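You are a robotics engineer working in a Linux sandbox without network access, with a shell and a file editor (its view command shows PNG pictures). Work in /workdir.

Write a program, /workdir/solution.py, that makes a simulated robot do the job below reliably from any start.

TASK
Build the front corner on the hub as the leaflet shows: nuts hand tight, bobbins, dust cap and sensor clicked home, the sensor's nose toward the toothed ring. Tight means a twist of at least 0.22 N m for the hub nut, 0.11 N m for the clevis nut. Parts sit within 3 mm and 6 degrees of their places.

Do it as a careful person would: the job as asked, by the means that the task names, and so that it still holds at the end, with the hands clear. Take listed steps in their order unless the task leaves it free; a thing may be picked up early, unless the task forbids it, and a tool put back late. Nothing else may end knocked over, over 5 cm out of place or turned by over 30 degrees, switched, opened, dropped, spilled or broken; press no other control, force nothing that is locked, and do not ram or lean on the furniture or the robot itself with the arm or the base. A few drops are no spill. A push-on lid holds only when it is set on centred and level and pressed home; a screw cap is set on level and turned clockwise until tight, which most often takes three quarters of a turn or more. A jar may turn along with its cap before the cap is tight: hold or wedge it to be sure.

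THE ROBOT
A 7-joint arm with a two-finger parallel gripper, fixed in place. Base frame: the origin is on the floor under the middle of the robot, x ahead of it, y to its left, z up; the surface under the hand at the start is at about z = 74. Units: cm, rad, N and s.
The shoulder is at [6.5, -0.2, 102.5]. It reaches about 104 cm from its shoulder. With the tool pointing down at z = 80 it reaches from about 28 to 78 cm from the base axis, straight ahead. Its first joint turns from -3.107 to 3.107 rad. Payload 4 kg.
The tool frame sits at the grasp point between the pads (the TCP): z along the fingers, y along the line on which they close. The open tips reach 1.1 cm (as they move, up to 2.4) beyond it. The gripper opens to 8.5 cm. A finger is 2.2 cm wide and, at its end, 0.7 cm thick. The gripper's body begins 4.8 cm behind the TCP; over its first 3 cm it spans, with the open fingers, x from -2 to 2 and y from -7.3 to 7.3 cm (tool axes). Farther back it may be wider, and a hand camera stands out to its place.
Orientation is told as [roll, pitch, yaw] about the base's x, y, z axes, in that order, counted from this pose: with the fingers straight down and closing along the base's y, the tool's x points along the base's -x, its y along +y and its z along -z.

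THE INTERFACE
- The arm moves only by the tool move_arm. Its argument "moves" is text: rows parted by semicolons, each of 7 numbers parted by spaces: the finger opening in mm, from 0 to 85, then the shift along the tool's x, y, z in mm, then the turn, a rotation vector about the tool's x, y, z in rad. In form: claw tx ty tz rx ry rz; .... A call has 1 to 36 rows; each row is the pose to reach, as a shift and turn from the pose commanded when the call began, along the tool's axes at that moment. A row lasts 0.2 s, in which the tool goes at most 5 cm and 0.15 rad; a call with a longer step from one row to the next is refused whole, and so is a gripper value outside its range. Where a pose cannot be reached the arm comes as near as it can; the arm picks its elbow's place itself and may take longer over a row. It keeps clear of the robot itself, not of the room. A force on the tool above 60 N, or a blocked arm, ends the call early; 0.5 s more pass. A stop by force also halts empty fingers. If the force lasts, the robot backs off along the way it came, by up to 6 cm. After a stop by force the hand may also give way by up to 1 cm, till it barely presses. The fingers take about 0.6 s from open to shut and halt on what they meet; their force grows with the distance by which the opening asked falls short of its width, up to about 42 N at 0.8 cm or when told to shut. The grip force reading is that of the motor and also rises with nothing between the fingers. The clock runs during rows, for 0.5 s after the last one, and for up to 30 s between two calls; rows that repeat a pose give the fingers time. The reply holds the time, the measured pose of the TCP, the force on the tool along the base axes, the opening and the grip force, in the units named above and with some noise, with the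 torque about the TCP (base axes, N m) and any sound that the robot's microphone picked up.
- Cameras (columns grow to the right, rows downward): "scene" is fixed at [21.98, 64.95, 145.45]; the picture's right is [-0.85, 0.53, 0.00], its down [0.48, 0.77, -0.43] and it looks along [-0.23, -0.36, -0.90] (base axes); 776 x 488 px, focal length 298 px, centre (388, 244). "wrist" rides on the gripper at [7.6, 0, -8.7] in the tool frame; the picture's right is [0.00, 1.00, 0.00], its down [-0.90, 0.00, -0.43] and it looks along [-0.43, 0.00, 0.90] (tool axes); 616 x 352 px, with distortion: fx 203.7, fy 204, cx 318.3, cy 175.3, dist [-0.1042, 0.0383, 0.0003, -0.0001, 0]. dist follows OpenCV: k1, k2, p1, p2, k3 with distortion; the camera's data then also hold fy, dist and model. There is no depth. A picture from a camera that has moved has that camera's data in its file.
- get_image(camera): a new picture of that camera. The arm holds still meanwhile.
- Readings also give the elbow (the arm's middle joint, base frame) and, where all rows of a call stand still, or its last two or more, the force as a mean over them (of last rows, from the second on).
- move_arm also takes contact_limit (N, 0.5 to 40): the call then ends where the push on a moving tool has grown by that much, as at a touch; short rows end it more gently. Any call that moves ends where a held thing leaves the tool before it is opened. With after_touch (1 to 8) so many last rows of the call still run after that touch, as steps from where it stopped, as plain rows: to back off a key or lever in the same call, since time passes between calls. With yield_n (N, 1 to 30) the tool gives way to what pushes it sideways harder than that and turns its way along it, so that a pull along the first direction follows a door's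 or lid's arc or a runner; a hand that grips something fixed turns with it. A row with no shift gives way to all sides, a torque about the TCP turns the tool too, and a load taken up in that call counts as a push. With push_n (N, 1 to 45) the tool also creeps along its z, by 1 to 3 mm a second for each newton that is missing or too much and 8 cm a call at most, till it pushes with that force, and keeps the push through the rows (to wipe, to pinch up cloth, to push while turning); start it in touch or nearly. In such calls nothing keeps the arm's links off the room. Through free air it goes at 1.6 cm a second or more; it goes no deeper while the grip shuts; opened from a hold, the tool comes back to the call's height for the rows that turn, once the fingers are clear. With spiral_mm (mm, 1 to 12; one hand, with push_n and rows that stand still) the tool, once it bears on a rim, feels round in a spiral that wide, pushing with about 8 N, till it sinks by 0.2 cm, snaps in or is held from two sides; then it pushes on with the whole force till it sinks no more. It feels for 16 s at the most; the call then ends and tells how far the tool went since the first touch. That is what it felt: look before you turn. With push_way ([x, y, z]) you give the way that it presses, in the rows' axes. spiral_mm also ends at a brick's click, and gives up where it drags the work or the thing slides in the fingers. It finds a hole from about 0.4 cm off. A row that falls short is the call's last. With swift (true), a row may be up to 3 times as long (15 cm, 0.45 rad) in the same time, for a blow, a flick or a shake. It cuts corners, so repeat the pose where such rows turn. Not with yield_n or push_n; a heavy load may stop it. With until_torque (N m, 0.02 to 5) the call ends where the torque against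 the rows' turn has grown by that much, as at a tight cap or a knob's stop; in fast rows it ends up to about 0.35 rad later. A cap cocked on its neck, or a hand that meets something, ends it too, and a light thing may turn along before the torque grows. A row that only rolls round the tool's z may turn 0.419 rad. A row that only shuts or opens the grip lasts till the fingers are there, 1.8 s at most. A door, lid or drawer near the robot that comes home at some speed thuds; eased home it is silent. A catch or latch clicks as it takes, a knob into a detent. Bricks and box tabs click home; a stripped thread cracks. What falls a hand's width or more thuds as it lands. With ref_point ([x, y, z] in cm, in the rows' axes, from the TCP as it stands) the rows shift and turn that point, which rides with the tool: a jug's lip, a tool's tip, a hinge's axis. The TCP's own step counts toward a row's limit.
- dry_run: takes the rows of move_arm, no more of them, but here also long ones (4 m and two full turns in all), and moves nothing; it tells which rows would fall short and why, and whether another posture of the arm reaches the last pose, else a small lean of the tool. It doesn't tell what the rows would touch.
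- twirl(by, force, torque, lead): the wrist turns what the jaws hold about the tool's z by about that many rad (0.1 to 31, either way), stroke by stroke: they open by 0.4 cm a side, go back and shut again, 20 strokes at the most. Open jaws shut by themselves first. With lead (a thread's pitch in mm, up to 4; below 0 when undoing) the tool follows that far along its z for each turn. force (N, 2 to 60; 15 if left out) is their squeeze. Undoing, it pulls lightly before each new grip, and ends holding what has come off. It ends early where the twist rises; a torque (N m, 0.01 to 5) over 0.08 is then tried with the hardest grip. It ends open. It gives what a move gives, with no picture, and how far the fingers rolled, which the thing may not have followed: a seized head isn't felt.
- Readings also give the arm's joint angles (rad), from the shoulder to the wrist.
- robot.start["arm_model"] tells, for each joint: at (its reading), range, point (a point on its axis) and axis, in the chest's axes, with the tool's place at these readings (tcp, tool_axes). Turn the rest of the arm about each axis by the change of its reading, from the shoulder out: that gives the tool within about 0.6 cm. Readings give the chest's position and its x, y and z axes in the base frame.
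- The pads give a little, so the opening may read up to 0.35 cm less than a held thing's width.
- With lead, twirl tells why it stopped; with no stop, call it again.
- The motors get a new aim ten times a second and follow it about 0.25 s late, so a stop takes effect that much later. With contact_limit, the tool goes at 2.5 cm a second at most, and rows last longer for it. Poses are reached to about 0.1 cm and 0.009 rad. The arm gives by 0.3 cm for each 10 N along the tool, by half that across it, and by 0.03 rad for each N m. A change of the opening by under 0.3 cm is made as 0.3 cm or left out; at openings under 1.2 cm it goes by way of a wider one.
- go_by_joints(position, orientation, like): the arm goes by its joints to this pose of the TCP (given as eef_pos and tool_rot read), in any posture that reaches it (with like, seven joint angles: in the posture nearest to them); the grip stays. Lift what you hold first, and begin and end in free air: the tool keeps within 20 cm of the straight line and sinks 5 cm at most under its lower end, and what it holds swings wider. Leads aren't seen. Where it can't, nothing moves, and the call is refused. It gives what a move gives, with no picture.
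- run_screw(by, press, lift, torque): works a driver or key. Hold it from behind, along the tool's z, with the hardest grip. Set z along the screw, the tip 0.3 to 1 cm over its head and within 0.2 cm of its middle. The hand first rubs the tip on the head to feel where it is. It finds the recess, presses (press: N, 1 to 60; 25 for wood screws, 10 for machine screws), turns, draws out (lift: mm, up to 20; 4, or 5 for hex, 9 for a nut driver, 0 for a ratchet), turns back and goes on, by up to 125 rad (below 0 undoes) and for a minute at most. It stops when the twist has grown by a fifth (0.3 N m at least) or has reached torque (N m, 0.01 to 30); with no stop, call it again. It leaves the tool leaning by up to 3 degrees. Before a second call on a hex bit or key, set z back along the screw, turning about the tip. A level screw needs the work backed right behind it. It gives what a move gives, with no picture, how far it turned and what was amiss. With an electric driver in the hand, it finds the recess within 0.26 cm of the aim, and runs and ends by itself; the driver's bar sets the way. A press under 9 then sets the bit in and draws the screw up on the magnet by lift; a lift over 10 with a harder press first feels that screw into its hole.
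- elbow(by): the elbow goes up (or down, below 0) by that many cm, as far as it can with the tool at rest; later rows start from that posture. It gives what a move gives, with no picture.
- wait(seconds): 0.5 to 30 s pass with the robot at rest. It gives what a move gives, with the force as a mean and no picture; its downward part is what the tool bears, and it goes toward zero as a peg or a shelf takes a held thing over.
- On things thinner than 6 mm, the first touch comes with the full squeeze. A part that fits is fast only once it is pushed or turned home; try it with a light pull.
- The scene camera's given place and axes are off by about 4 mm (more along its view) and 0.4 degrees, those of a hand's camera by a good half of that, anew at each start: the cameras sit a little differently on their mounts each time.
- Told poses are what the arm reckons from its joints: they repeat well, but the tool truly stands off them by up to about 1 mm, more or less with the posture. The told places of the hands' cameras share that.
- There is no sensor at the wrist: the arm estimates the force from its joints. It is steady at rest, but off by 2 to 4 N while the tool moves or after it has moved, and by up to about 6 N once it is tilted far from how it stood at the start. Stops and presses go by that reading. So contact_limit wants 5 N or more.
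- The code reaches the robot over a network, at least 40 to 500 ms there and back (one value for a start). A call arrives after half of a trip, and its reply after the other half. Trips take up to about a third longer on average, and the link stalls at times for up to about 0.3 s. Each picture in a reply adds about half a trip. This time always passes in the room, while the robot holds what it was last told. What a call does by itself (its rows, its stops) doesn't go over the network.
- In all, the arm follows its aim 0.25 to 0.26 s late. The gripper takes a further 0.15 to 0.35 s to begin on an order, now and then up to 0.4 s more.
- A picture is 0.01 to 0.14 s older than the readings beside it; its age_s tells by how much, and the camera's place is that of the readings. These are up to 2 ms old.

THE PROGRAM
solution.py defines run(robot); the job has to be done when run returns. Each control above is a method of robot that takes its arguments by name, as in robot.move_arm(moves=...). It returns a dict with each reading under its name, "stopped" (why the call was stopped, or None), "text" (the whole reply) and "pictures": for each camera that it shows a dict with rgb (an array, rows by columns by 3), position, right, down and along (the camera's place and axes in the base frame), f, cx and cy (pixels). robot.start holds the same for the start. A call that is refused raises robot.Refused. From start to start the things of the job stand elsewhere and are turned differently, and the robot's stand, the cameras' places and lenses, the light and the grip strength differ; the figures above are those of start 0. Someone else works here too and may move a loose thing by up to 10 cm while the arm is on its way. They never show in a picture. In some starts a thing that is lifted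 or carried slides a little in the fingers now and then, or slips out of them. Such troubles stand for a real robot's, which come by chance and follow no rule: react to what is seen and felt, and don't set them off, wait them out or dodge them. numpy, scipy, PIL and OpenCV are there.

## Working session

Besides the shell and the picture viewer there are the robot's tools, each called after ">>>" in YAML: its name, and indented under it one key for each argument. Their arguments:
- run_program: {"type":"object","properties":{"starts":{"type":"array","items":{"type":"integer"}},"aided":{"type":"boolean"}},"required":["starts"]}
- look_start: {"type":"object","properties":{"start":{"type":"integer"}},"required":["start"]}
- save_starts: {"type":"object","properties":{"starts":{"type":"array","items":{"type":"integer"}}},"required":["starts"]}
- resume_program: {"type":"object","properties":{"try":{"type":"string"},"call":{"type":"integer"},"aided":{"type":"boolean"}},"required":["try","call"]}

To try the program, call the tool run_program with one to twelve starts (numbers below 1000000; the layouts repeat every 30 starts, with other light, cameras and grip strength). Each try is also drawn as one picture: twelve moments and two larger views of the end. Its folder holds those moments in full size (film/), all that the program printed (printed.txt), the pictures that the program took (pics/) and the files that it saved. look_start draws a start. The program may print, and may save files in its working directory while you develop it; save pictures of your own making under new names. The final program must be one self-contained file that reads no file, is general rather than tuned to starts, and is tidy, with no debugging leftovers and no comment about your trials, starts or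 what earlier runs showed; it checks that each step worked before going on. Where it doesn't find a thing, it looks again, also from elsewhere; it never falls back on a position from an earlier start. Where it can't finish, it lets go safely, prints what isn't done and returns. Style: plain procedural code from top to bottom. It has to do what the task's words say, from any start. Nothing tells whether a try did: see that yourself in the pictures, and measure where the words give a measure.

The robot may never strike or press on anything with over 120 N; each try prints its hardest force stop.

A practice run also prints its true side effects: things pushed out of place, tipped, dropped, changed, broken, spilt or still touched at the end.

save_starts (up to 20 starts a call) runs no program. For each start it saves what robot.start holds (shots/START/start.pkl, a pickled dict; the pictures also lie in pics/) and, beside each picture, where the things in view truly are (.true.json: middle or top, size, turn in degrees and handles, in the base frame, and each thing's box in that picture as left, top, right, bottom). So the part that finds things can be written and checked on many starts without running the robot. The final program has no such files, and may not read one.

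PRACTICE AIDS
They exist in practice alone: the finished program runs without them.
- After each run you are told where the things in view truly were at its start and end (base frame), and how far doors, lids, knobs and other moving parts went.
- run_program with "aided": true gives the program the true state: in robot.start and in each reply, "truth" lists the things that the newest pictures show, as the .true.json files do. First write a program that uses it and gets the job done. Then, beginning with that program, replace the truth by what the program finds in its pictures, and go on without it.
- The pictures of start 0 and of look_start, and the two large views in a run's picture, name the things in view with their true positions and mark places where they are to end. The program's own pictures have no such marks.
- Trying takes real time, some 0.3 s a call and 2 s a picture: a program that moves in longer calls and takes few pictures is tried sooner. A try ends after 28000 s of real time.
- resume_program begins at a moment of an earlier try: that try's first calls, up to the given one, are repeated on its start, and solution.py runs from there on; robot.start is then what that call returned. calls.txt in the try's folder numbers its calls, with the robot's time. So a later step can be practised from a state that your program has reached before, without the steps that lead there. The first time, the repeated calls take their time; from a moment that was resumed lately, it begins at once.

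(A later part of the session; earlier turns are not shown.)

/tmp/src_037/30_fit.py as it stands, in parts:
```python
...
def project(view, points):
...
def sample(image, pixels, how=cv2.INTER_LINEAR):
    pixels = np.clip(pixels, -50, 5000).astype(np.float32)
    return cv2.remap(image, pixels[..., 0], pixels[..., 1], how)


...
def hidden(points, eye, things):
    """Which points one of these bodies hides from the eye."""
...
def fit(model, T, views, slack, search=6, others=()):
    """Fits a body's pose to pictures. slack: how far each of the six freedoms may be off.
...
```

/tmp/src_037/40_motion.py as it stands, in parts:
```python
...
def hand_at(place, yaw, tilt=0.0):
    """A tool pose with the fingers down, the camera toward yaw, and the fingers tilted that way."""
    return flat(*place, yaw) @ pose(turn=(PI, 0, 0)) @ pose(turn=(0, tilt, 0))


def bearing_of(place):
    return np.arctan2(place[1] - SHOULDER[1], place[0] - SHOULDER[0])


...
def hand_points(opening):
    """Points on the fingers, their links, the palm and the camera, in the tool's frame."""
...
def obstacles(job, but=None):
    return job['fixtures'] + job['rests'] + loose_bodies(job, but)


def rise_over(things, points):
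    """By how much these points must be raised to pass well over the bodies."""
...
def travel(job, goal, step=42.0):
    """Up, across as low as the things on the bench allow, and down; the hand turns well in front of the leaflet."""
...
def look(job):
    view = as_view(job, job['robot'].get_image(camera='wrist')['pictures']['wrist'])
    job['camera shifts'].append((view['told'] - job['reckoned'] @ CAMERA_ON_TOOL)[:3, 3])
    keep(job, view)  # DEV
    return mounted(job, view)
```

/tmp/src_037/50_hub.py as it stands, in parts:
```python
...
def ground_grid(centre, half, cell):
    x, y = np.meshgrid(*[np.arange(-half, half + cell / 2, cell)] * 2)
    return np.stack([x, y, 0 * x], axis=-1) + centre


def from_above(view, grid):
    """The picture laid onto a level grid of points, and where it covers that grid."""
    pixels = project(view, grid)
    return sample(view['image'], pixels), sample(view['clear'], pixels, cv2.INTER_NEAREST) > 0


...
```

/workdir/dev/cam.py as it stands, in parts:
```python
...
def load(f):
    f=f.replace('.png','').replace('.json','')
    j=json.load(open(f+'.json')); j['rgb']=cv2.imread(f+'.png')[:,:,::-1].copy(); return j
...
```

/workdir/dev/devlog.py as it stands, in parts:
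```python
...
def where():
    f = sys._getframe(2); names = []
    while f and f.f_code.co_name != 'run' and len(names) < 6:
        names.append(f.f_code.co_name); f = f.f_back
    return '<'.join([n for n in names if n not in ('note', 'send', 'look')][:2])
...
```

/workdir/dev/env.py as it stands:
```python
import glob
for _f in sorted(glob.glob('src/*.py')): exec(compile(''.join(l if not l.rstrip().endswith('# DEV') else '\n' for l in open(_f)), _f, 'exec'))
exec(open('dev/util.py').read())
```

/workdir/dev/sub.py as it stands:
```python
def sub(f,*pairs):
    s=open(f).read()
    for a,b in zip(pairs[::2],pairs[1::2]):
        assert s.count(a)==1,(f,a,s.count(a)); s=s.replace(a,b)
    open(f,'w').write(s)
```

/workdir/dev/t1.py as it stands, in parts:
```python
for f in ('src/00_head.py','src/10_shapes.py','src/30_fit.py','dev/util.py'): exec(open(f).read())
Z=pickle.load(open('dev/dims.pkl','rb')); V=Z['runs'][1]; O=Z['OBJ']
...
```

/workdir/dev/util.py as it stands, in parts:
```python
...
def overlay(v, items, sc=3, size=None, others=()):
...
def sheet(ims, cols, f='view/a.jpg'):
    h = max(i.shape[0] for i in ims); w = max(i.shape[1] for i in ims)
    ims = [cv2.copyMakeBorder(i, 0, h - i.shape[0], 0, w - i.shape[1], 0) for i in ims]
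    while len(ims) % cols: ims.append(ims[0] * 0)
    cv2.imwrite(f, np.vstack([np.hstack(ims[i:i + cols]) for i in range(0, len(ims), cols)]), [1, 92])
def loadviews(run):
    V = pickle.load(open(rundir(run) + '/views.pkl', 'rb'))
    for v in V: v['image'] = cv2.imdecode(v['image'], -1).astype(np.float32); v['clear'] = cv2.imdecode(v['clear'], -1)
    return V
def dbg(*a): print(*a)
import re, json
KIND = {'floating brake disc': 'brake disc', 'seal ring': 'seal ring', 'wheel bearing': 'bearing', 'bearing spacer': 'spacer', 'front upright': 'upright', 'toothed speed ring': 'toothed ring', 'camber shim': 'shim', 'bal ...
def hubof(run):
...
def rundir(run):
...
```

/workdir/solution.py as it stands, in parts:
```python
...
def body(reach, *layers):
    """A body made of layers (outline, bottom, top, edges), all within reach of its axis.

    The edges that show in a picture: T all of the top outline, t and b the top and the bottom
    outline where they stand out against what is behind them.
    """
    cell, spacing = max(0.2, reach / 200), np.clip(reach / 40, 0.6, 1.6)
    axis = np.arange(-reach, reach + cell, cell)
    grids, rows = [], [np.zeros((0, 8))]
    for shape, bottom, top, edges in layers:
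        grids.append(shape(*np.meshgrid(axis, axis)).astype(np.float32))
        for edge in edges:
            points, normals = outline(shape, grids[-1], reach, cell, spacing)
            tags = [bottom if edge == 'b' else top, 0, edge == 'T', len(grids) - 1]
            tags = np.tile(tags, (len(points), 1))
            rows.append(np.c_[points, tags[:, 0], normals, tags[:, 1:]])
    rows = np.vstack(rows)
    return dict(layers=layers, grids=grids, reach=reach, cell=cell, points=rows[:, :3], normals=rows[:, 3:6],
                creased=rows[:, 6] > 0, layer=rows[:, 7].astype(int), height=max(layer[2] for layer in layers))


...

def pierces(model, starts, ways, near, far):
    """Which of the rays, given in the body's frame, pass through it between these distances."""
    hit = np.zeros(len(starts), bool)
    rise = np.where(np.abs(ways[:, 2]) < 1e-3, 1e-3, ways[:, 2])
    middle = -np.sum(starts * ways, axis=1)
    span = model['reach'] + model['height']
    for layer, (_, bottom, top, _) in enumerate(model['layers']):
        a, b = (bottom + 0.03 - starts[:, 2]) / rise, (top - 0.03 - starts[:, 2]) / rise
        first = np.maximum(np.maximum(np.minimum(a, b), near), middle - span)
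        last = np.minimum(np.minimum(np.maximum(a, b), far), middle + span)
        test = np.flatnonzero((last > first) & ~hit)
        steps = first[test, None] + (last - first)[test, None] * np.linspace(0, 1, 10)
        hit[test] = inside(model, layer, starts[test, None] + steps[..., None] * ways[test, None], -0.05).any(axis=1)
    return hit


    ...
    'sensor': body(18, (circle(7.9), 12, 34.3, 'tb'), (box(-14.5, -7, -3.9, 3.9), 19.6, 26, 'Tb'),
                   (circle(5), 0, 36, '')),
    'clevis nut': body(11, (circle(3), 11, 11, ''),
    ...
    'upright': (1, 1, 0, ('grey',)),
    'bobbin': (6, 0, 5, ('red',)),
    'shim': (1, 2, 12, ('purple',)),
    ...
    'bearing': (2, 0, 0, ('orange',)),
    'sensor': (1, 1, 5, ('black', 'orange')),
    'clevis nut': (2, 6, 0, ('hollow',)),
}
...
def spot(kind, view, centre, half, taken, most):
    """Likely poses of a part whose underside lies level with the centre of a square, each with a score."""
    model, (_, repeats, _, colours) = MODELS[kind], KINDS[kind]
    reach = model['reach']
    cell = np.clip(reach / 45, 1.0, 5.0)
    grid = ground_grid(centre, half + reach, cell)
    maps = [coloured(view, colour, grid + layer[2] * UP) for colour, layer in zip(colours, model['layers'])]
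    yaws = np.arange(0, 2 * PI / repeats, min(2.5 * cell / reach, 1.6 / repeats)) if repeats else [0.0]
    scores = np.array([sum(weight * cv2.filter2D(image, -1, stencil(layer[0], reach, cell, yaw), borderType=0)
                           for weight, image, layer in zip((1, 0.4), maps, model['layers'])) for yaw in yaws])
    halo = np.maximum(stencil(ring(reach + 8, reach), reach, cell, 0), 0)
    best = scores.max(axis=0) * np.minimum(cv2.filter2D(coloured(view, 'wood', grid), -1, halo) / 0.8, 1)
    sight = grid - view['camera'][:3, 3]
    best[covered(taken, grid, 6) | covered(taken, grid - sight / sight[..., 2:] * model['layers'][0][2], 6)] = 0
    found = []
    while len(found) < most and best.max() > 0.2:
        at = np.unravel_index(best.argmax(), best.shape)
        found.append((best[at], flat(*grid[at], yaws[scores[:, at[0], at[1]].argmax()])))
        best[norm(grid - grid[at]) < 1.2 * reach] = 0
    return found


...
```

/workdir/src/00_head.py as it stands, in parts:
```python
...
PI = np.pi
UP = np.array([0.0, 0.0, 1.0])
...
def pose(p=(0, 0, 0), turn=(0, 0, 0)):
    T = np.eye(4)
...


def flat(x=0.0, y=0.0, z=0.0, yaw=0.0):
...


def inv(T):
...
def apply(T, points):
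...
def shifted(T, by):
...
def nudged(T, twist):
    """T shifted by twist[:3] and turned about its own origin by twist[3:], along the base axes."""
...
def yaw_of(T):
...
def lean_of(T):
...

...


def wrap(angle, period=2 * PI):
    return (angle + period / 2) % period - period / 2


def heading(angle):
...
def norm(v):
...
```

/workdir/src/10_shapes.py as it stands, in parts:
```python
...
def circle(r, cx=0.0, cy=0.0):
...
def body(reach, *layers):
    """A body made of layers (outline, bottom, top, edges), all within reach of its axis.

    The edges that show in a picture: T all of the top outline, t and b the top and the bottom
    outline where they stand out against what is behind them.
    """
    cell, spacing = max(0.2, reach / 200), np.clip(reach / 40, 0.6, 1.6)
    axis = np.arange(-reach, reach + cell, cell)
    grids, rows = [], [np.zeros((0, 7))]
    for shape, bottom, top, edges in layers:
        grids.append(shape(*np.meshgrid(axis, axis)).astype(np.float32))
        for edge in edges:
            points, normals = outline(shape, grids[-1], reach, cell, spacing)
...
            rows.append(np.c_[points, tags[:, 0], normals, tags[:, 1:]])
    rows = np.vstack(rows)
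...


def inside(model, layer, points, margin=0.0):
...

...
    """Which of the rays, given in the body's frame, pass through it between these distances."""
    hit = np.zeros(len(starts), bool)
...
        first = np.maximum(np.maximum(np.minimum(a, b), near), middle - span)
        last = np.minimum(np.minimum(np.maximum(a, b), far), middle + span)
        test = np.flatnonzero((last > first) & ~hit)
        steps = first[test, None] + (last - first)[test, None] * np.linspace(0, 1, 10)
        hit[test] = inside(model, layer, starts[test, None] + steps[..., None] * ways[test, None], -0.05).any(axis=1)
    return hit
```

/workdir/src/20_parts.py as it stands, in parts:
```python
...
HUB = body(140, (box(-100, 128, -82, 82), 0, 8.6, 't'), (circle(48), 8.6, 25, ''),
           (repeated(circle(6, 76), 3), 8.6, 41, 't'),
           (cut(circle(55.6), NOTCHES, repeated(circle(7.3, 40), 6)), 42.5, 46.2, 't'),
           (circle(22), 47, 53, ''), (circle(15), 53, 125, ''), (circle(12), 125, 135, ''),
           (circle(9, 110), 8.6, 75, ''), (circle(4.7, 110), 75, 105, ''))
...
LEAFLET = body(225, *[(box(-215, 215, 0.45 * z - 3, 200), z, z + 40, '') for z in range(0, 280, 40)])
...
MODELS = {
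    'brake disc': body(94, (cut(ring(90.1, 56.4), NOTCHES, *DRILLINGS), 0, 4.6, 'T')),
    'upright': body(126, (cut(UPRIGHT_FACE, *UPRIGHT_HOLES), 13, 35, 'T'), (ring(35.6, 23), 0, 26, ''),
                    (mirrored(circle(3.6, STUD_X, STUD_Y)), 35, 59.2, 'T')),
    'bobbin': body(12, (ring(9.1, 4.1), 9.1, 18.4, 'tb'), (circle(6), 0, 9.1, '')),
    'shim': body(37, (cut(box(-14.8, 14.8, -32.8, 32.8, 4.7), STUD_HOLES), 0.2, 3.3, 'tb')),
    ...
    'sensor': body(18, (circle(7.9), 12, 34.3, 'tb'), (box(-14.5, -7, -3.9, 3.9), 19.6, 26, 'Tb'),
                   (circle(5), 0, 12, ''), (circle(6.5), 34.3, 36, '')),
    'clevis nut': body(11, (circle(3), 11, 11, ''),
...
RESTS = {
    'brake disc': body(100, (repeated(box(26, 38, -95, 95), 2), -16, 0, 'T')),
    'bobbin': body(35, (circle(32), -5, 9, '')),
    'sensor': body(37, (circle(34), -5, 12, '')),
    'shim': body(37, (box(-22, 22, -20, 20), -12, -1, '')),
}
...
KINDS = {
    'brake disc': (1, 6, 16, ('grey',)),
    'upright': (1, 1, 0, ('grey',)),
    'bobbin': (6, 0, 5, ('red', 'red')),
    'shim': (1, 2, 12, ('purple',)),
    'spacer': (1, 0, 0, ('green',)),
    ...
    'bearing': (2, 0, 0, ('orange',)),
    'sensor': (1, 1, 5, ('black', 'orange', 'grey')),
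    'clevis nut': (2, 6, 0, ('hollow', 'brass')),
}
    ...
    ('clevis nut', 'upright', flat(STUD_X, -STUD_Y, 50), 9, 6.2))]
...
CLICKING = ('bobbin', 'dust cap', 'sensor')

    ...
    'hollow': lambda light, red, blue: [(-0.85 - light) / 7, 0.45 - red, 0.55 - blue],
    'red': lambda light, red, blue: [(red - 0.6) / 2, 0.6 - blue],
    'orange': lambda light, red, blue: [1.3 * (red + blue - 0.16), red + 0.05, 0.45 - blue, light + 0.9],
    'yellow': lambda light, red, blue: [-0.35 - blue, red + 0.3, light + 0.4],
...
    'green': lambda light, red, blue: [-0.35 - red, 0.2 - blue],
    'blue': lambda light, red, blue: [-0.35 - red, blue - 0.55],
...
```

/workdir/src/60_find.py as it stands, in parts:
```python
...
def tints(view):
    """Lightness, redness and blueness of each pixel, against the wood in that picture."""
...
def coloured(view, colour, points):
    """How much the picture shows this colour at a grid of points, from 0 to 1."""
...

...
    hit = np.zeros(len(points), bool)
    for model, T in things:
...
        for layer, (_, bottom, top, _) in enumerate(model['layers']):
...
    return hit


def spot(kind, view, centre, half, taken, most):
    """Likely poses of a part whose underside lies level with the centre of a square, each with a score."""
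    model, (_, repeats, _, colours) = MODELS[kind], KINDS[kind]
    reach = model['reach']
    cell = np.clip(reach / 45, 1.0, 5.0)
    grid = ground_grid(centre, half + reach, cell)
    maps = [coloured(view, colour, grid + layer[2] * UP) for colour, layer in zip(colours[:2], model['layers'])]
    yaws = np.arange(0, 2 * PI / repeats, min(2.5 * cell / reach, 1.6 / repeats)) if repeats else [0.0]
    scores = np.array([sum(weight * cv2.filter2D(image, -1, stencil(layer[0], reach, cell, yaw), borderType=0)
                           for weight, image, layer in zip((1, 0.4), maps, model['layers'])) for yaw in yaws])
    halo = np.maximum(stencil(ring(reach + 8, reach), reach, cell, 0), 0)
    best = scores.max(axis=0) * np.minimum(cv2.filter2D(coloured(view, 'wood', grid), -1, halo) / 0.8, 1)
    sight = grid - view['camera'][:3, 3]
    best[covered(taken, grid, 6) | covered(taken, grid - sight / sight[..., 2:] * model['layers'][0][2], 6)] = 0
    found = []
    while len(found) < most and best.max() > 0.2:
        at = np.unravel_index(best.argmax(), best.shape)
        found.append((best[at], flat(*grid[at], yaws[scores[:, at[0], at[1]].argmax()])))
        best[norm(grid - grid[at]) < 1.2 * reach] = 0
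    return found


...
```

View /workdir/view/a.jpg

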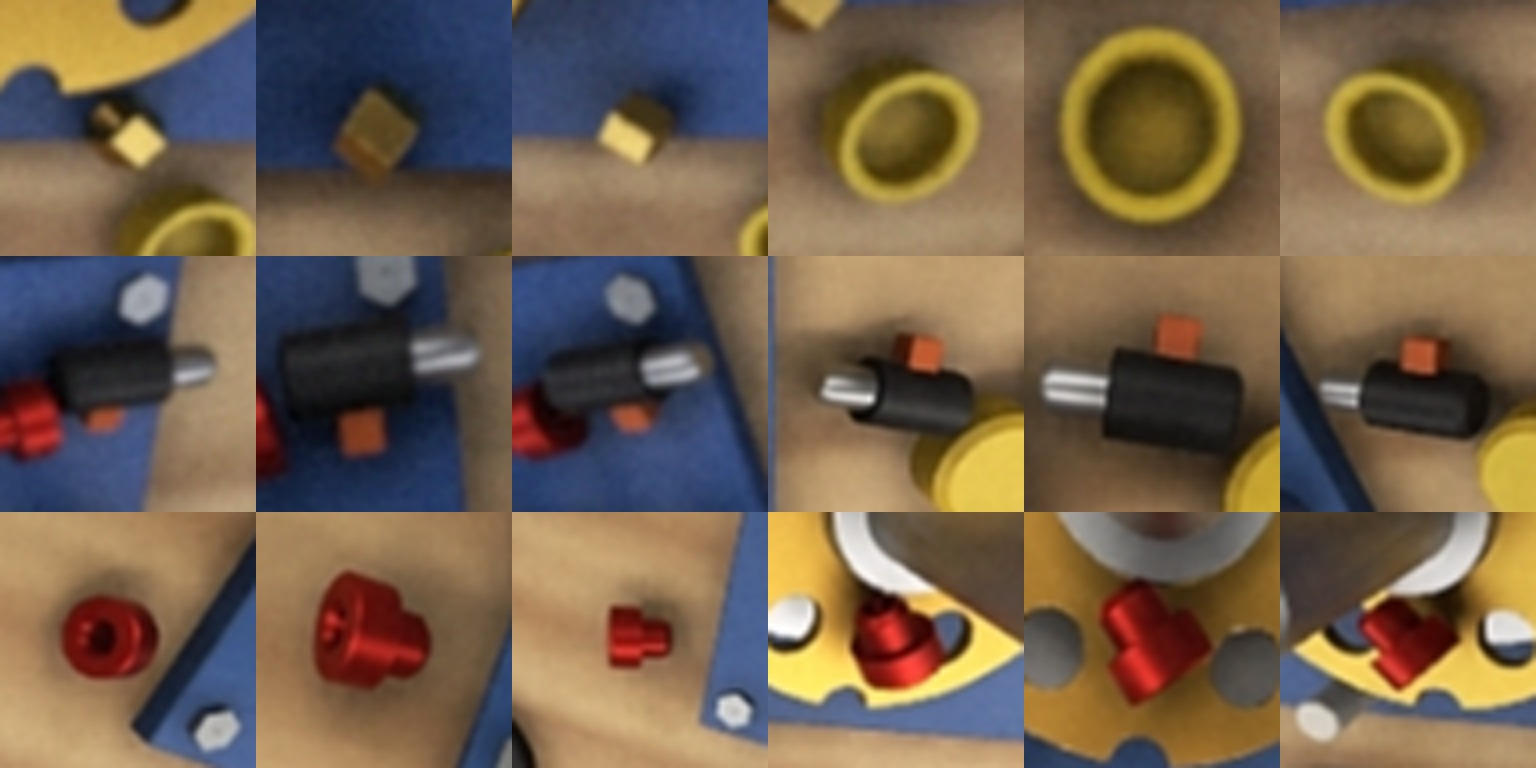

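```bash
cd /workdir && cp -r src /tmp/src_037 && cat > src/65_search.py <<'E'
# ---------------------------------------------------------------- finding a part that has fallen or been moved

def look_around(job, place, size):
    """Pictures of a place from three sides."""
    job['claw'], views = 85, []
    out, height = bearing_of(place), 150 + 1.2 * size
    for back, aside in ((0.2, 0.65), (0.5, 0), (0.2, -0.65)):
        T = hand_at(place + (height - 86) * UP + height * (aside * heading(out + PI / 2) - back * heading(out)), out)
        travel(job, shifted(T, rise_over(obstacles(job), apply(T, hand_points(85))) * UP))
        views.append(look(job))
    return views


def accounted_for(things, colour, points, eye):
    """Which lines of sight, from the eye to these points, meet a body that has this colour."""
    alike = [MODELS[kind] for kind in KINDS if colour in KINDS[kind][3]]
    return hidden(points, eye, [thing for thing in things if any(thing[0] is model for model in alike)])


def patches(job, kind, view, things):
    """The places at which a view shows a patch of the part's colour and size, apart from these things."""
    colour, reach = KINDS[kind][3][kind == 'clevis nut'], MODELS[kind]['reach']
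    eye = view['camera'][:3, 3]
    grid = ground_grid(eye * (1, 1, 0) + job['bench'] * UP, 1.4 * (eye[2] - job['bench']), 2)
    mask = coloured(view, colour, grid) > 0.5
    known = np.zeros(mask.shape, np.uint8)
    known[mask] = accounted_for(things, colour, grid[mask], eye)
    mask = cv2.medianBlur((mask > cv2.dilate(known, np.ones((5, 5), np.uint8))).astype(np.uint8), 3)
    for loop in cv2.findContours(mask, cv2.RETR_EXTERNAL, cv2.CHAIN_APPROX_SIMPLE)[0]:
        middle, radius = cv2.minEnclosingCircle(loop)
        if 0.35 * reach < 2 * radius < 3 * reach:
            foot = grid[0, 0] + 2 * np.r_[middle, 0]
            sight = eye + (foot - eye) * np.arange(60, eye[2] - foot[2] - 6, 2)[:, None] / (eye[2] - foot[2])
            place = sight[np.argmax(np.r_[solid(things, sight - 7 * UP)[:-1], True])]
            halo = np.array([[foot + (2 * radius + 12) * heading(a) for a in np.arange(0, 2 * PI, 0.2)]])
            leaflet = [thing for thing in things if thing[0] is LEAFLET]
            on_bench = (coloured(view, 'wood', halo)[0] > 0.5) | hidden(halo[0], eye, things)
            if (2 * radius * norm(place - eye) / norm(foot - eye) < 1.7 * reach
                    and np.mean(on_bench & ~hidden(halo[0], eye, leaflet)) > 0.55):
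                yield place, cv2.contourArea(cv2.convexHull(loop)) / (PI * radius ** 2)


def likely_places(job, kind, views, things):
    """Where the part may lie. Full patches that several views show near where it was lost come first."""
    found = [patch for view in views for patch in patches(job, kind, view, things)]
    apart, places = MODELS[kind]['reach'] + 12, []

    def merit(patch):
        support = sum(fullness for place, fullness in found if norm(place - patch[0]) < apart)
        return min(support, 2) + patch[1] - norm((patch[0] - job['lost at'])[:2]) / 150

    for place, _ in sorted(found, key=merit, reverse=True):
        if all(norm(place - other) > apart for other in places):
            places.append(place)
    return places


def colour_match(model, T, evidence):
    """How much of a body's outline in the pictures has its colours, less how much has not; and the sum."""
    balance = area = 0.0
    for points, ways, shades in evidence:
        starts, ways = apply(inv(T), points), ways @ T[:3, :3]
        hits = np.array([pierces(model, starts, ways, -300, 300, [layer]) for layer in range(len(shades))])
        shown = np.where(hits, shades, -1).max(axis=0)[hits.any(axis=0)]
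        balance, area = balance + shown.sum(), area + np.abs(shown).sum()
    return balance, area


def climb(model, T, evidence, steps, freedoms):
    """Shifts and turns a body about its middle, in ever finer steps, for as long as it matches better."""
    middle, best = flat(z=model['height'] / 2), colour_match(model, T, evidence)[0]
    units = np.diag([1, 1, 1] + [1.5 / model['reach']] * 3)[:freedoms]
    for step in steps:
        before = -np.inf
        while best > before:
            before = best
            for twist in step * np.r_[units, -units]:
                moved = nudged(T @ middle, twist) @ inv(middle)
                best, T = max((best, T), (colour_match(model, moved, evidence)[0], moved), key=lambda trial: trial[0])
    return best, T


def match_outline(kind, views, place, things):
    """The pose, any way up, in which a part best fills the patches of its colours near a place, and how well."""
    model, (_, repeats, _, colours) = MODELS[kind], KINDS[kind]
    cell, middle = max(1.0, model['reach'] / 24), flat(z=model['height'] / 2)
    grid = ground_grid(place, 1.3 * model['reach'] + 20, cell)
    points, evidence = grid.reshape(-1, 3), []
    for view in views:
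        eye = view['camera'][:3, 3]
        ways = (eye - points) / norm(eye - points)[:, None]
        free = from_above(view, grid)[1].ravel() & ~hidden(points + 8 * ways, eye, things)
        evidence.append((points, ways, [(2 * coloured(view, colour, grid).ravel() - 1) * free
                                        * ~accounted_for(things, colour, points - 30 * ways, eye) for colour in colours]))
    turns = [flat(yaw=yaw) for yaw in np.arange(0, 2 * PI / (repeats or 24), PI / 12)]
    if kind in ROUND:
        place = (climb(model, pose(place) @ inv(middle), evidence, (8, 4, 2), 3)[1] @ middle)[:3, 3]
        turns += [turn @ pose(turn=(0, PI, 0)) for turn in turns]
        turns += [flat(yaw=yaw) @ pose(turn=(0, 1.4, 0)) @ flat(yaw=spin) for yaw in np.arange(0, 2 * PI, PI / 6)
                  for spin in ((-PI / 2, 0, PI / 2) if repeats == 1 else (0,))]
    guesses = sorted((pose(place) @ turn @ inv(middle) for turn in turns),
                     key=lambda T: -colour_match(model, T, evidence)[0])
    T = max((climb(model, T, evidence, (3 * cell, 1.5 * cell), 6) for T in guesses[:4]), key=lambda trial: trial[0])[1]
    T = climb(model, T, evidence, (0.8 * cell, 0.4 * cell), 6)[1]
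    balance, area = colour_match(model, T, evidence)
    return T, balance / max(area, 150)


def hollow_side_up(views, T):
    """Whether the dust cap shows its dark inside."""
    circles = [[r * heading(a) + 12 * UP for a in np.arange(0, 2 * PI, 0.2)] for r in (9, 14.2)]
    inner, rim = np.mean([sample(tints(view), project(view, apply(T, circles)))[..., 0] for view in views], axis=(0, 2))
    dbg('      hollow', inner - rim)  # DEV
    return inner < rim - 0.12


def examine(job, kind, views, place):
    """The pose of the part that these views show near a place, or None."""
    model, things, repeats = MODELS[kind], obstacles(job), KINDS[kind][1]
    turned_over = flat(z=model['height']) @ pose(turn=(PI, 0, 0))
    T, match = match_outline(kind, views, place, things)
    if T[2, 2] < -0.5 and kind not in ('bobbin', 'sensor'):
        T = T @ turned_over
    if standing(T):
        spins = np.linspace(0, 2 * PI / repeats, 12 if kind == 'brake disc' else 3, False) if repeats > 2 else (0,)
        guesses = [start @ flat(yaw=spin) for start in (T, flat(*T[:3, 3], yaw_of(T))) for spin in spins]
        T, agreement = max((fit(model, guess, views, (4, 4, 4, 0.1, 0.1, 0.1), 4, things) for guess in guesses),
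                           key=lambda result: result[1])
        dbg('      edges', round(agreement, 2))  # DEV
        match = (match + 3 * agreement - 1.5) / 2
        if lean_of(T) < 1.8 / model['reach']:
            T = flat(*(apply(T, model['height'] * UP) - model['height'] * UP), yaw_of(T))
        if kind == 'dust cap' and hollow_side_up(views, T):
            T = T @ turned_over
    dbg('NOTE examine', kind, round(match, 2), apply(inv(job['hub']), place).round(), apply(inv(job['hub']) @ T, (0, 0, model['height'] / 2)).round(1), (inv(job['hub']) @ T)[:3, 2])  # DEV
    for view in views: view['fits'].append((kind, T))  # DEV
    return T if match > 0.55 and apply(T, (0, 0, model['height'] / 2))[2] > job['bench'] - 3 else None

E
python3 - <<'E'
exec(open('dev/sub.py').read())
sub('src/10_shapes.py',
'''def pierces(model, starts, ways, near, far):
    """Which of the rays, given in the body's frame, pass through it between these distances."""
    hit = np.zeros(len(starts), bool)
    rise = np.where(np.abs(ways[:, 2]) < 1e-3, 1e-3, ways[:, 2])
    middle = -np.sum(starts * ways, axis=1)
    span = model['reach'] + model['height']
    for layer, (_, bottom, top, _) in enumerate(model['layers']):
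        a, b = (bottom + 0.03 - starts[:, 2]) / rise, (top - 0.03 - starts[:, 2]) / rise
''','''def pierces(model, starts, ways, near, far, layers=None):
    """Which of the rays, given in the body's frame, pass through it between these distances."""
    hit = np.zeros(len(starts), bool)
    (x, y, z), (dx, dy, dz) = starts.T, ways.T
    rise, run = np.where(np.abs(dz) < 1e-3, 1e-3, dz), np.maximum(dx * dx + dy * dy, 1e-9)
    middle = -(x * dx + y * dy) / run
    nearest = x * x + y * y - middle ** 2 * run
    for layer in layers or range(len(model['layers'])):
        _, bottom, top, _ = model['layers'][layer]
        span = np.sqrt(np.maximum(model['radii'][layer] ** 2 - nearest, 0) / run)
        a, b = (bottom + 0.03 - z) / rise, (top - 0.03 - z) / rise
''',
'''    return dict(layers=layers, grids=grids, reach=reach, cell=cell, points=rows[:, :3], normals=rows[:, 3:6],
                creased=rows[:, 6] > 0, layer=rows[:, 7].astype(int), height=max(layer[2] for layer in layers))
''','''    radii = [np.hypot(*np.meshgrid(axis, axis))[grid < -0.1].max() for grid in grids]
    return dict(layers=layers, grids=grids, radii=radii, reach=reach, cell=cell, points=rows[:, :3],
                normals=rows[:, 3:6], creased=rows[:, 6] > 0, height=max(layer[2] for layer in layers))
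''',
'''            tags = [bottom if edge == 'b' else top, 0, edge == 'T', len(grids) - 1]
            tags = np.tile(tags, (len(points), 1))
''','''            tags = np.tile([bottom if edge == 'b' else top, 0, edge == 'T'], (len(points), 1))
''', "np.zeros((0, 8))", "np.zeros((0, 7))")
sub('src/20_parts.py', "(circle(5), 0, 36, '')", "(circle(5), 0, 12, ''), (circle(6.5), 34.3, 36, '')",
"(6, 0, 5, ('red',))", "(6, 0, 5, ('red', 'red'))", "('black', 'orange')", "('black', 'orange', 'grey')", "(2, 6, 0, ('hollow',))", "(2, 6, 0, ('hollow', 'brass'))",
"    'green':", "    'brass': lambda light, red, blue: [1.5 * (-0.15 - blue - 0.5 * red), 0.2 - red, red + 0.25],\n    'green':",
"CLICKING =", "ROUND = [kind for kind in KINDS if MODELS[kind]['reach'] < 35]  # these may come to lie on their sides\nCLICKING =")
sub('src/00_head.py', "def wrap(", '''def standing(T):
    return T[2, 2] > 0.85


def wrap(''')
sub('src/60_find.py', "def spot(kind", '''def solid(things, points):
    """Which points lie within one of these bodies."""
    hit = np.zeros(len(points), bool)
    for model, T in things:
        local = apply(inv(T), points)
        for layer, (_, bottom, top, _) in enumerate(model['layers']):
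            hit |= inside(model, layer, local) & (bottom < local[:, 2]) & (local[:, 2] < top)
    return hit


def spot(kind''', "zip(colours, model['layers'])]", "zip(colours[:2], model['layers'])]")
E
cat >> dev/util.py <<'E'
def loadjob(run, name):
    S = pickle.load(open(rundir(run) + '/states.pkl', 'rb')); job = pickle.loads([b for k, b in S.items() if k.split()[0] == str(name)][0])
    M = dict(MODELS, hub=HUB, leaflet=LEAFLET, **{'rest ' + k: m for k, m in RESTS.items()})
    for k in ('fixtures', 'rests'): job[k] = [(M[n], T) for n, T in job[k]]
    return job
def withdev(*files):
    for f in files: exec(compile(open(f).read(), f, 'exec'), globals())
E
cat > dev/t16.py <<'E'
exec(open('dev/env.py').read()); withdev('src/65_search.py')
import time
ims=[]
for r in ('038_start3','038_start5'):
    V=loadviews(r); job=loadjob(r,1)
    for i in range(27,len(V),3):
        t=V[i]['truth']; kind=KIND[t['name']]; c=np.multiply(t['centre'],10); job['lost at']=c+(60,0,0); t0=time.time()
        P=likely_places(job,kind,V[21:27],obstacles(job)); k=int(np.argmin([norm(p-c) for p in P])) if P else None
        print(kind,'true',apply(inv(job['hub']),c).round(1),t['tilt'],'rank',k,'of',len(P),None if k is None else (P[k]-c).round(),round(time.time()-t0,1)); t0=time.time()
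        examine(job,kind,V[i:i+3],P[k] if P and norm(P[k]-c)<40 else c+(5,5,5)); print('   ',round(time.time()-t0,1))
        ims+= [overlay(v,[(MODELS[kind],v['fits'][-1][1])],None,(170,170)) for v in V[i:i+3]]
sheet(ims,9)
E
python3 dev/t16.py
```

```text
brake disc true [-294.2   24.3   18.4] 0 rank 0 of 6 [ 1. -0.  3.] 0.2
      edges 0.99
NOTE examine brake disc 1.18 [-294.   25.   22.] [-294.1   24.3   18.1] [0. 0. 1.]
    2.7
bobbin true [84.1 46.3 20.4] 90 rank 0 of 3 [ 2. -2. -6.] 0.1
NOTE examine bobbin 0.54 [87. 46. 14.] [85. 47. 20.] [ 0.86 -0.06 -0.5 ]
    0.8
bobbin true [-58.7 -20.2  18.4] 64 rank 0 of 3 [ 3. -4. -5.] 0.1
NOTE examine bobbin 0.62 [-54. -20.  14.] [-59.6 -20.   21.9] [0.51 0.86 0.1 ]
    0.7
dust cap true [  72.1 -112.8    7.4] 180 rank 0 of 4 [-0. -1. -1.] 0.1
      edges 0.94
      hollow -0.77599704
NOTE examine dust cap 0.86 [  73. -113.    7.] [  71.7 -113.2    9.2] [-0. -0. -1.]
    1.0
sensor true [113.8  52.   17.4] 90 rank 14 of 34 [-26. -36.  -3.] 0.6
NOTE examine sensor 0.79 [114.  59.  22.] [113.1  56.2  20.2] [-0.99 -0.03 -0.14]
    1.6
clevis nut true [ 40.3 -75.3  17.4] 90 rank 0 of 5 [-2.  0. -3.] 0.2
NOTE examine clevis nut 0.59 [ 39. -76.  15.] [ 39.1 -76.5  18.4] [ 0.7  -0.71 -0.03]
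    0.5
brake disc true [-236.8   44.6   18.6] 1 rank 0 of 5 [ -2.  -1. -11.] 0.2
      edges 0.99
NOTE examine brake disc 1.14 [-238.   42.    8.] [-238.3   43.5   17.1] [ 0.03 -0.    1.  ]
    3.0
seal ring true [-177.6 -125.2    4.6] 180 rank 0 of 17 [-0. -0.  2.] 0.4
      edges 1.0
NOTE examine seal ring 1.18 [-178. -126.    6.] [-178.4 -125.8    3.1] [ 0. -0.  1.]
    0.9
bobbin true [-121.7  -59.5    9.6] 63 rank 1 of 4 [-3.  1. -3.] 0.1
NOTE examine bobbin 0.82 [-124.  -61.    7.] [-123.3  -59.6    8.4] [-0.88 -0.09  0.46]
    0.7
bobbin true [  0.7 -32.1  56.6] 90 rank 0 of 4 [-0.  2. -4.] 0.1
NOTE examine bobbin 0.79 [ -1. -31.  52.] [ -0.5 -31.3  56.1] [ 0.6  -0.8   0.02]
    0.7
bobbin true [-73.5  16.8  20.6] 90 rank 1 of 4 [ 1. -2. -7.] 0.1
      edges 0.55
NOTE examine bobbin 0.38 [-71.  16.  14.] [-78.3  14.2  17.6] [0.29 0.31 0.91]
    0.8
sensor true [157.8  27.    7.6] 90 rank 4 of 35 [-5.  3.  0.] 0.6
NOTE examine sensor 0.66 [153.  25.   8.] [156.   23.9   7.7] [ 0.94 -0.32 -0.1 ]
    1.9
```

View /workdir/view/a.jpg

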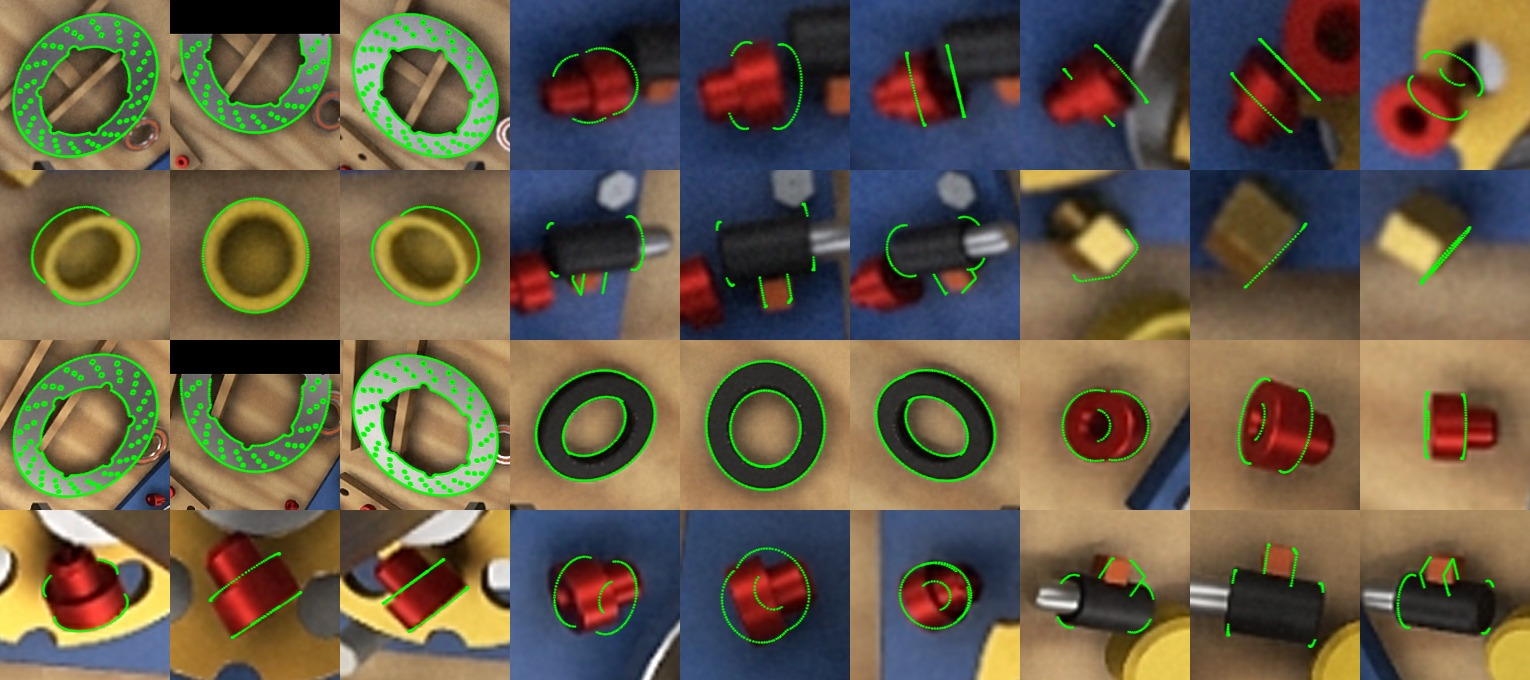

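```bash
cd /workdir
cat > /tmp/a.py <<'E'
exec(open('dev/env.py').read())
V=loadviews('038_start5')
for i in (40,34):
    v=V[i]; c=np.multiply(v['truth']['centre'],10); p=project(v,c).round().astype(int)
    t=tints(v); print(np.round(t[p[1]-15:p[1]+16:2,p[0]].T,2))
for r in ('038_start3','038_start5'):
    V=loadviews(r); job=loadjob(r,1)
    for v in V[21:27]:
        for p,f in patches(job,'sensor',v,obstacles(job)):
            q=project(v,p); print(apply(inv(job['hub']),p).round().astype(int),round(f,2),sample(tints(v),q[None,None])[0,0].round(1),end='; ')
        print()
E
python3 /tmp/a.py | tr -s ' '
```

```text
[[-0.9 -0.92 -1.13 -1.84 -1.68 -0.9 -1.29 -1.64 -1.26 -1.8 -2.58 -1.84 -1.8 -1.93 -1.54 -1.06]
 [-0.46 -0.44 -0. 0.97 1.3 0.98 1.18 1.29 1. 1.2 1.55 0.9 0.85 0.84 0.16 -0.41]
 [ 0.65 0.64 0.61 0.32 0.11 0.19 0.16 0.16 0.22 0.14 0.41 0.32 0.36 0.45 0.65 0.64]]
[[-0.38 -1.54 -1.75 -1.75 -1.79 -1.79 -1.88 -1.79 -1.3 -1.1 -1.37 -1.75 -1.43 -0.67 -0.6 -0.56]
 [ 0.09 0.89 1.14 1.12 1.17 1.18 1.24 1.31 1.16 1.13 1.2 1.25 0.8 0.15 0.05 0.06]
 [ 0.06 0. 0.12 0.21 0.29 0.2 0.19 0.11 0.17 0.22 0.16 0.07 -0.03 0.05 -0.02 0. ]]
[-349 5 7] 0.14 [-0.4 -0.1 0.3]; [-321 -17 7] 0.44 [-0.5 -0. 0.1]; [-270 -60 7] 0.23 [-0.3 -0.2 0.3]; [-207 -131 7] 0.9 [-0.2 -0. 0.1]; [-48 5 15] 0.23 [-0.8 -0.3 0.5]; [-44 -65 27] 0.32 [-0.2 -0.2 0.3]; [-11 -14 59] 0.41 [-0.5 -0.2 0.3]; [ 11 -54 53] 0.15 [-0.5 -0.1 0.3]; [ -25 -146 7] 0.26 [-0.8 -0. 0.1]; [ -30 -164 7] 0.35 [-0.9 -0. 0. ]; [ 84 -82 7] 0.21 [-0.7 -0.3 0.6]; 
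[-220 -12 7] 0.27 [-0.9 -0. 0.2]; [-206 -130 7] 0.91 [-0.1 -0. 0.1]; [ 4 -14 63] 0.58 [-0.5 -0.1 0.2]; [-33 -67 23] 0.39 [-0.2 -0.2 0.3]; [ 9 -54 53] 0.12 [-0.1 0.1 -0.4]; [74 -5 15] 0.39 [-0.3 -0.2 0.3]; [ -26 -130 17] 0.21 [-0.4 0. 0.2]; [108 -8 49] 0.56 [-1. -0.3 0.7]; [ -30 -156 7] 0.76 [-0.6 -0. 0.1]; [125 -45 15] 0.11 [-0.6 -0.3 0.6]; [233 -40 7] 0.24 [-0.8 -0. 0. ]; [242 -44 7] 0.61 [-0.7 -0. -0. ]; [235 -44 7] 0.5 [-0.7 0. 0.1]; 
[ 7 -81 16] 0.19 [-0.6 -0.4 0.6]; [ -35 -157 8] 0.59 [-0.9 0. 0. ]; [249 -45 8] 0.42 [-0.6 -0. 0.2]; 
[13 -1 90] 0.55 [-0.5 -0. 0.1]; [13 3 60] 0.8 [-0.5 -0.1 0.1]; [-18 -52 52] 0.35 [-0.4 -0.3 0.6]; [37 31 14] 0.22 [-0.7 -0.3 0.5]; [351 56 6] 0.84 [-1.6 -0.1 -0. ]; [459 159 6] 0.75 [-1.1 -0. 0.1]; [444 143 6] 0.76 [-1.3 0. -0.1]; [392 95 6] 0.83 [-0.9 -0.1 0.1]; 
[-340 110 8] 0.46 [-0.5 -0.1 0.2]; [-285 97 22] 0.42 [-0.3 -0.2 0.3]; [-274 111 8] 0.22 [-0.5 -0.1 0.2]; [-278 99 8] 0.41 [-0.3 -0.2 0.3]; [-258 102 8] 0.25 [-0.4 -0.1 0.2]; [-355 -9 8] 0.27 [-1.6 0.1 -0. ]; [-275 67 8] 0.14 [-0.9 -0.1 0.1]; [-180 43 8] 0.24 [-0.8 -0. 0. ]; [-218 31 8] 0.12 [-0.1 -0.2 0.3]; [-189 25 18] 0.22 [-0.4 0.1 0.1]; [-163 38 8] 0.25 [-0.6 -0. 0.1]; [-181 23 8] 0.3 [-0.7 0. 0. ]; [-32 65 28] 0.55 [-0.4 -0.2 0.3]; [13 7 72] 0.34 [-0.4 -0.1 0.1]; [ 7 12 126] 0.53 [-0.5 -0.1 0.3]; [49 22 14] 0.23 [-0.9 -0.5 0.7]; [121 8 14] 0.28 [-0.6 -0.5 0.7]; [108 4 90] 0.75 [-0.9 -0.1 0.4]; [350 81 26] 0.4 [-0.6 -0. 0.1]; [362 57 26] 0.83 [-1.1 -0.1 0.2]; [445 150 40] 0.74 [-1.3 -0.1 0.3]; [430 137 40] 0.79 [-1.2 -0.1 0.3]; [414 91 10] 0.84 [-1. -0.1 0.1]; 
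[-325 61 8] 0.18 [-0.6 0. 0. ]; [-350 13 8] 0.26 [-0.9 -0. 0.2]; [-271 74 8] 0.21 [-0.7 -0. 0.2]; [-171 31 8] 0.64 [-0.4 -0. 0. ]; [-33 72 14] 0.1 [-0.4 -0.3 0.5]; [-41 61 24] 0.2 [-0.4 -0.2 0.4]; [12 36 52] 0.75 [-0.7 -0.5 0.7]; [27 40 52] 0.24 [-0.1 0.1 -0.4]; [-12 6 62] 0.62 [-0.3 -0.1 0.1]; [120 32 14] 0.12 [-0.5 -0.3 0.5]; 
[-321 5 7] 0.35 [-1.1 -0. 0.1]; [-179 -126 7] 0.91 [ 0. -0. 0.]; [-43 -65 19] 0.53 [-0.4 -0.2 0.3]; [-10 -17 59] 0.45 [-0.5 -0.2 0.4]; [ -76 -120 17] 0.19 [-0.4 0.2 0. ]; [ -69 -131 7] 0.18 [-0.4 -0. 0.1]; [ 47 -48 15] 0.09 [-0.4 -0.1 0.2]; 
[-279 -37 6] 0.19 [-0.3 -0.2 0.3]; [-97 -5 14] 0.05 [-0.5 -0.2 0.4]; [-97 -36 14] 0.11 [-0.4 -0.2 0.4]; [-59 -20 14] 0.32 [-0.6 -0.5 0.7]; [-96 -64 14] 0.14 [-0.6 -0.3 0.6]; [-178 -126 6] 0.93 [-0.1 -0. 0. ]; [ 3 -14 66] 0.49 [-0.7 -0.1 0.2]; [-24 -30 30] 0.79 [-0.6 -0.2 0.3]; [ -65 -117 16] 0.25 [-0.5 -0.1 0.2]; [ 11 -46 20] 0.2 [-0.4 0.1 -0.2]; [67 3 14] 0.59 [-0.8 -0.4 0.6]; [86 5 14] 0.38 [-0.7 -0.4 0.6]; [ -69 -143 6] 0.59 [-0.3 -0. 0.1]; [110 -9 44] 0.56 [-0.9 -0.3 0.6]; [ 234 -131 6] 0.15 [-1.3 -0.3 0.6]; [ 216 -148 8] 0.26 [-1.3 -0.9 0.9]; [ 237 -153 6] 0.82 [-0.3 -0. 0.1]; 
[115 -7 33] 0.32 [-0.8 -0.2 0.4]; [ 244 -135 17] 0.25 [-0.5 -0.8 1. ]; [ 236 -153 7] 0.84 [-0.4 -0. 0.1]; [ 258 -154 7] 0.18 [-1.2 -0.3 0.6]; 
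[-40 61 47] 0.32 [-0.5 -0.5 0.7]; [14 -6 85] 0.5 [-0.6 -0. 0.1]; [13 6 59] 0.65 [-0.6 -0.1 0.1]; [-11 -53 53] 0.47 [-0.5 -0.2 0.4]; [300 105 7] 0.72 [-1.6 -0. 0.1]; [322 105 7] 0.81 [-2.1 0.1 0.2]; [398 100 7] 0.71 [-0.9 -0. 0.1]; [450 103 7] 0.88 [-2.1 0. 0.2]; 
[-303 37 8] 0.25 [-1.1 -0. 0.1]; [-135 95 18] 0.2 [-0.6 0. 0.2]; [-159 77 10] 0.24 [-0.6 -0.1 0.2]; [-128 67 18] 0.22 [-0.7 -0. 0.1]; [-150 39 8] 0.34 [-1.1 0. 0.1]; [-32 67 34] 0.61 [-0.4 -0.2 0.3]; [-41 42 14] 0.24 [-0.6 -0.2 0.3]; [-43 32 52] 0.22 [-0.8 -0.3 0.5]; [-23 32 32] 0.75 [-0.4 -0.2 0.3]; [-5 51 14] 0.13 [-1. -0.4 0.7]; [12 8 72] 0.37 [-0.4 -0.1 0.2]; [ 8 12 128] 0.52 [-0.4 -0.2 0.3]; [48 24 14] 0.23 [-1. -0.4 0.7]; [ 48 -42 14] 0.55 [-0.4 -0.4 0.7]; [ 73 -11 14] 0.47 [-0.2 -0.3 0.5]; [124 19 14] 0.17 [-0.5 -0.5 0.7]; [153 25 8] 0.6 [-1. -0.2 0.3]; [108 4 94] 0.54 [-0.7 -0.2 0.4]; [313 104 28] 0.8 [-1.2 -0.1 0.2]; [368 125 14] 0.25 [-0.7 -0.1 0.2]; [336 104 26] 0.78 [-1.1 -0.1 0.2]; [363 83 14] 0.28 [-0.5 -0. 0.1]; [419 102 10] 0.62 [-1. -0. 0.1]; [459 126 22] 0.21 [-0.9 -0.1 0.1]; [453 102 28] 0.87 [-0.9 -0.1 0.2]; [458 78 26] 0.37 [-0.6 -0.1 0.1]; 
[-330 16 14] 0.17 [-0.9 -0. 0.1]; [-188 77 8] 0.2 [-0.3 -0.2 0.3]; [-146 70 8] 0.21 [-0.4 -0.1 0.1]; [-140 46 16] 0.21 [-0.6 0. 0.2]; [-42 -29 14] 0.53 [-0.9 -0.4 0.6]; [12 35 52] 0.69 [-0.7 -0.5 0.7]; [-12 6 62] 0.62 [-0.3 -0.1 0.1]; [42 26 52] 0.32 [-0.6 -0.4 0.7]; [118 25 14] 0.33 [-0.5 -0.5 0.7]; [164 24 8] 0.37 [-1. -0.2 0.3]; [ -4 10 134] 0.26 [-0.6 -0.2 0.3]; 
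```

```bash
cd /workdir && python3 - <<'E'
exec(open('dev/sub.py').read())
sub('src/20_parts.py', "(red - 0.6) / 2, 0.6 - blue", "(red - 0.5 + 0.5 * blue) / 3, 0.65 - blue")
sub('src/65_search.py', '''    colour, reach = KINDS[kind][3][kind == 'clevis nut'], MODELS[kind]['reach']
''', '''    colour, size = KINDS[kind][3][:2][-1], 6 if kind == 'sensor' else MODELS[kind]['reach']
''', "0.35 * reach < 2 * radius < 3 * reach", "0.4 * size < 2 * radius < 3 * size", "< 1.7 * reach", "< 1.5 * size")
E
python3 dev/t16.py | grep -v '^    *[0-9]'; cat dev/t7.py | head -20
```

```text
brake disc true [-294.2   24.3   18.4] 0 rank 0 of 6 [ 1. -0.  3.] 0.2
      edges 0.99
NOTE examine brake disc 1.18 [-294.   25.   22.] [-294.1   24.3   18.1] [0. 0. 1.]
bobbin true [84.1 46.3 20.4] 90 rank 0 of 3 [ 2. -2. -6.] 0.1
NOTE examine bobbin 0.76 [87. 46. 14.] [84.7 46.7 20.5] [0.96 0.25 0.12]
bobbin true [-58.7 -20.2  18.4] 64 rank 0 of 3 [ 3. -4. -5.] 0.1
NOTE examine bobbin 0.75 [-53. -21.  14.] [-61.3 -19.3  24. ] [ 0.55  0.09 -0.83]
dust cap true [  72.1 -112.8    7.4] 180 rank 0 of 4 [-0. -1. -1.] 0.1
      edges 0.94
      hollow -0.77599704
NOTE examine dust cap 0.86 [  73. -113.    7.] [  71.7 -113.2    9.2] [-0. -0. -1.]
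sensor true [113.8  52.   17.4] 90 rank 0 of 5 [-9. -3. -3.] 0.2
NOTE examine sensor 0.81 [110.  44.  14.] [113.1  55.7  19.3] [-0.99  0.04  0.15]
clevis nut true [ 40.3 -75.3  17.4] 90 rank 0 of 3 [-2.  0. -3.] 0.2
NOTE examine clevis nut 0.59 [ 39. -76.  15.] [ 39.1 -76.5  18.4] [ 0.7  -0.71 -0.03]
brake disc true [-236.8   44.6   18.6] 1 rank 0 of 4 [ -2.  -1. -11.] 0.2
      edges 0.99
NOTE examine brake disc 1.14 [-238.   42.    8.] [-238.3   43.5   17.1] [ 0.03 -0.    1.  ]
seal ring true [-177.6 -125.2    4.6] 180 rank 0 of 16 [-0. -0.  2.] 0.4
      edges 1.0
NOTE examine seal ring 1.18 [-178. -126.    6.] [-178.4 -125.8    3.1] [ 0. -0.  1.]
bobbin true [-121.7  -59.5    9.6] 63 rank 2 of 3 [-2.  1. -3.] 0.1
NOTE examine bobbin 0.89 [-124.  -61.    7.] [-122.8  -59.6    8. ] [-0.89 -0.09  0.44]
bobbin true [  0.7 -32.1  56.6] 90 rank 0 of 3 [ 1.  2. -4.] 0.1
NOTE examine bobbin 0.77 [ -0. -30.  52.] [ -0.3 -31.6  56.3] [ 0.69 -0.72 -0.03]
bobbin true [-73.5  16.8  20.6] 90 rank 1 of 3 [-0. -3. -7.] 0.1
NOTE examine bobbin 0.83 [-71.  14.  14.] [-75.4  16.7  19.8] [-0.82 -0.58  0.05]
sensor true [157.8  27.    7.6] 90 rank 0 of 5 [ 9. -1. -0.] 0.2
      edges 0.55
NOTE examine sensor 0.41 [165.  33.   7.] [160.   21.1   5. ] [0.07 0.37 0.93]
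exec(open('dev/env.py').read())
import time
for run in sys.argv[1:] or SURVEYS:
    V = loadviews(run); s = int(run.split('start')[1]); hub = hubof(run); t0 = time.time()
    job = dict(hub=hub, bench=hub[2, 3], loose=[]); out = []; job['fixtures'] = [(HUB, hub)] + spot_leaflet(job, V[7:10])
    for k in KINDS:
        n0 = len(job['loose']); n = KINDS[k][0]
        take_stock(job, V[5:11], {k: n + 1})
        new = job['loose'][n0:]; job['loose'] = job['loose'][:n0 + n]
        tr = [T for kk, T in truth(s) if kk == k]
        err = max([min(norm((p['pose'] - T)[:2, 3]) for p in new[:n]) for T in tr] + [0]) if new else -1
        ye = max([abs(wrap(yaw_of(min(new[:n], key=lambda p: norm((p['pose'] - T)[:2, 3]))['pose']) - yaw_of(T), 2 * PI / KINDS[k][1])) for T in tr] + [0]) if new and KINDS[k][1] else 0
        out.append(f"{k[:3] + k[-1]} {new[n - 1]['score'] if len(new) >= n else 0:.2f}/{new[n]['score'] if len(new) > n else 0:.2f}".replace('0.', '.') + (str(apply(inv(hub), new[n]['pose'][:3, 3])[:2].astype(int)) if len(new) > n and new[n]['score'] > .25 else '') + (f' ERR{err:.0f}' if err > 4 else '') + (f' YAW{ye:.2f}' if ye > 0.08 else ''))
    lf = inv(hub) @ job['fixtures'][-1][1]
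    print(s, ' '.join(out), lf[:2, 3].round(), round(yaw_of(lf), 2), f'{time.time() - t0:.0f}s', flush=True)
    job['leaflet'] = job.pop('fixtures')[-1][1]; pickle.dump(job, open(f'dev/stock{s}.pkl', 'wb'))
```

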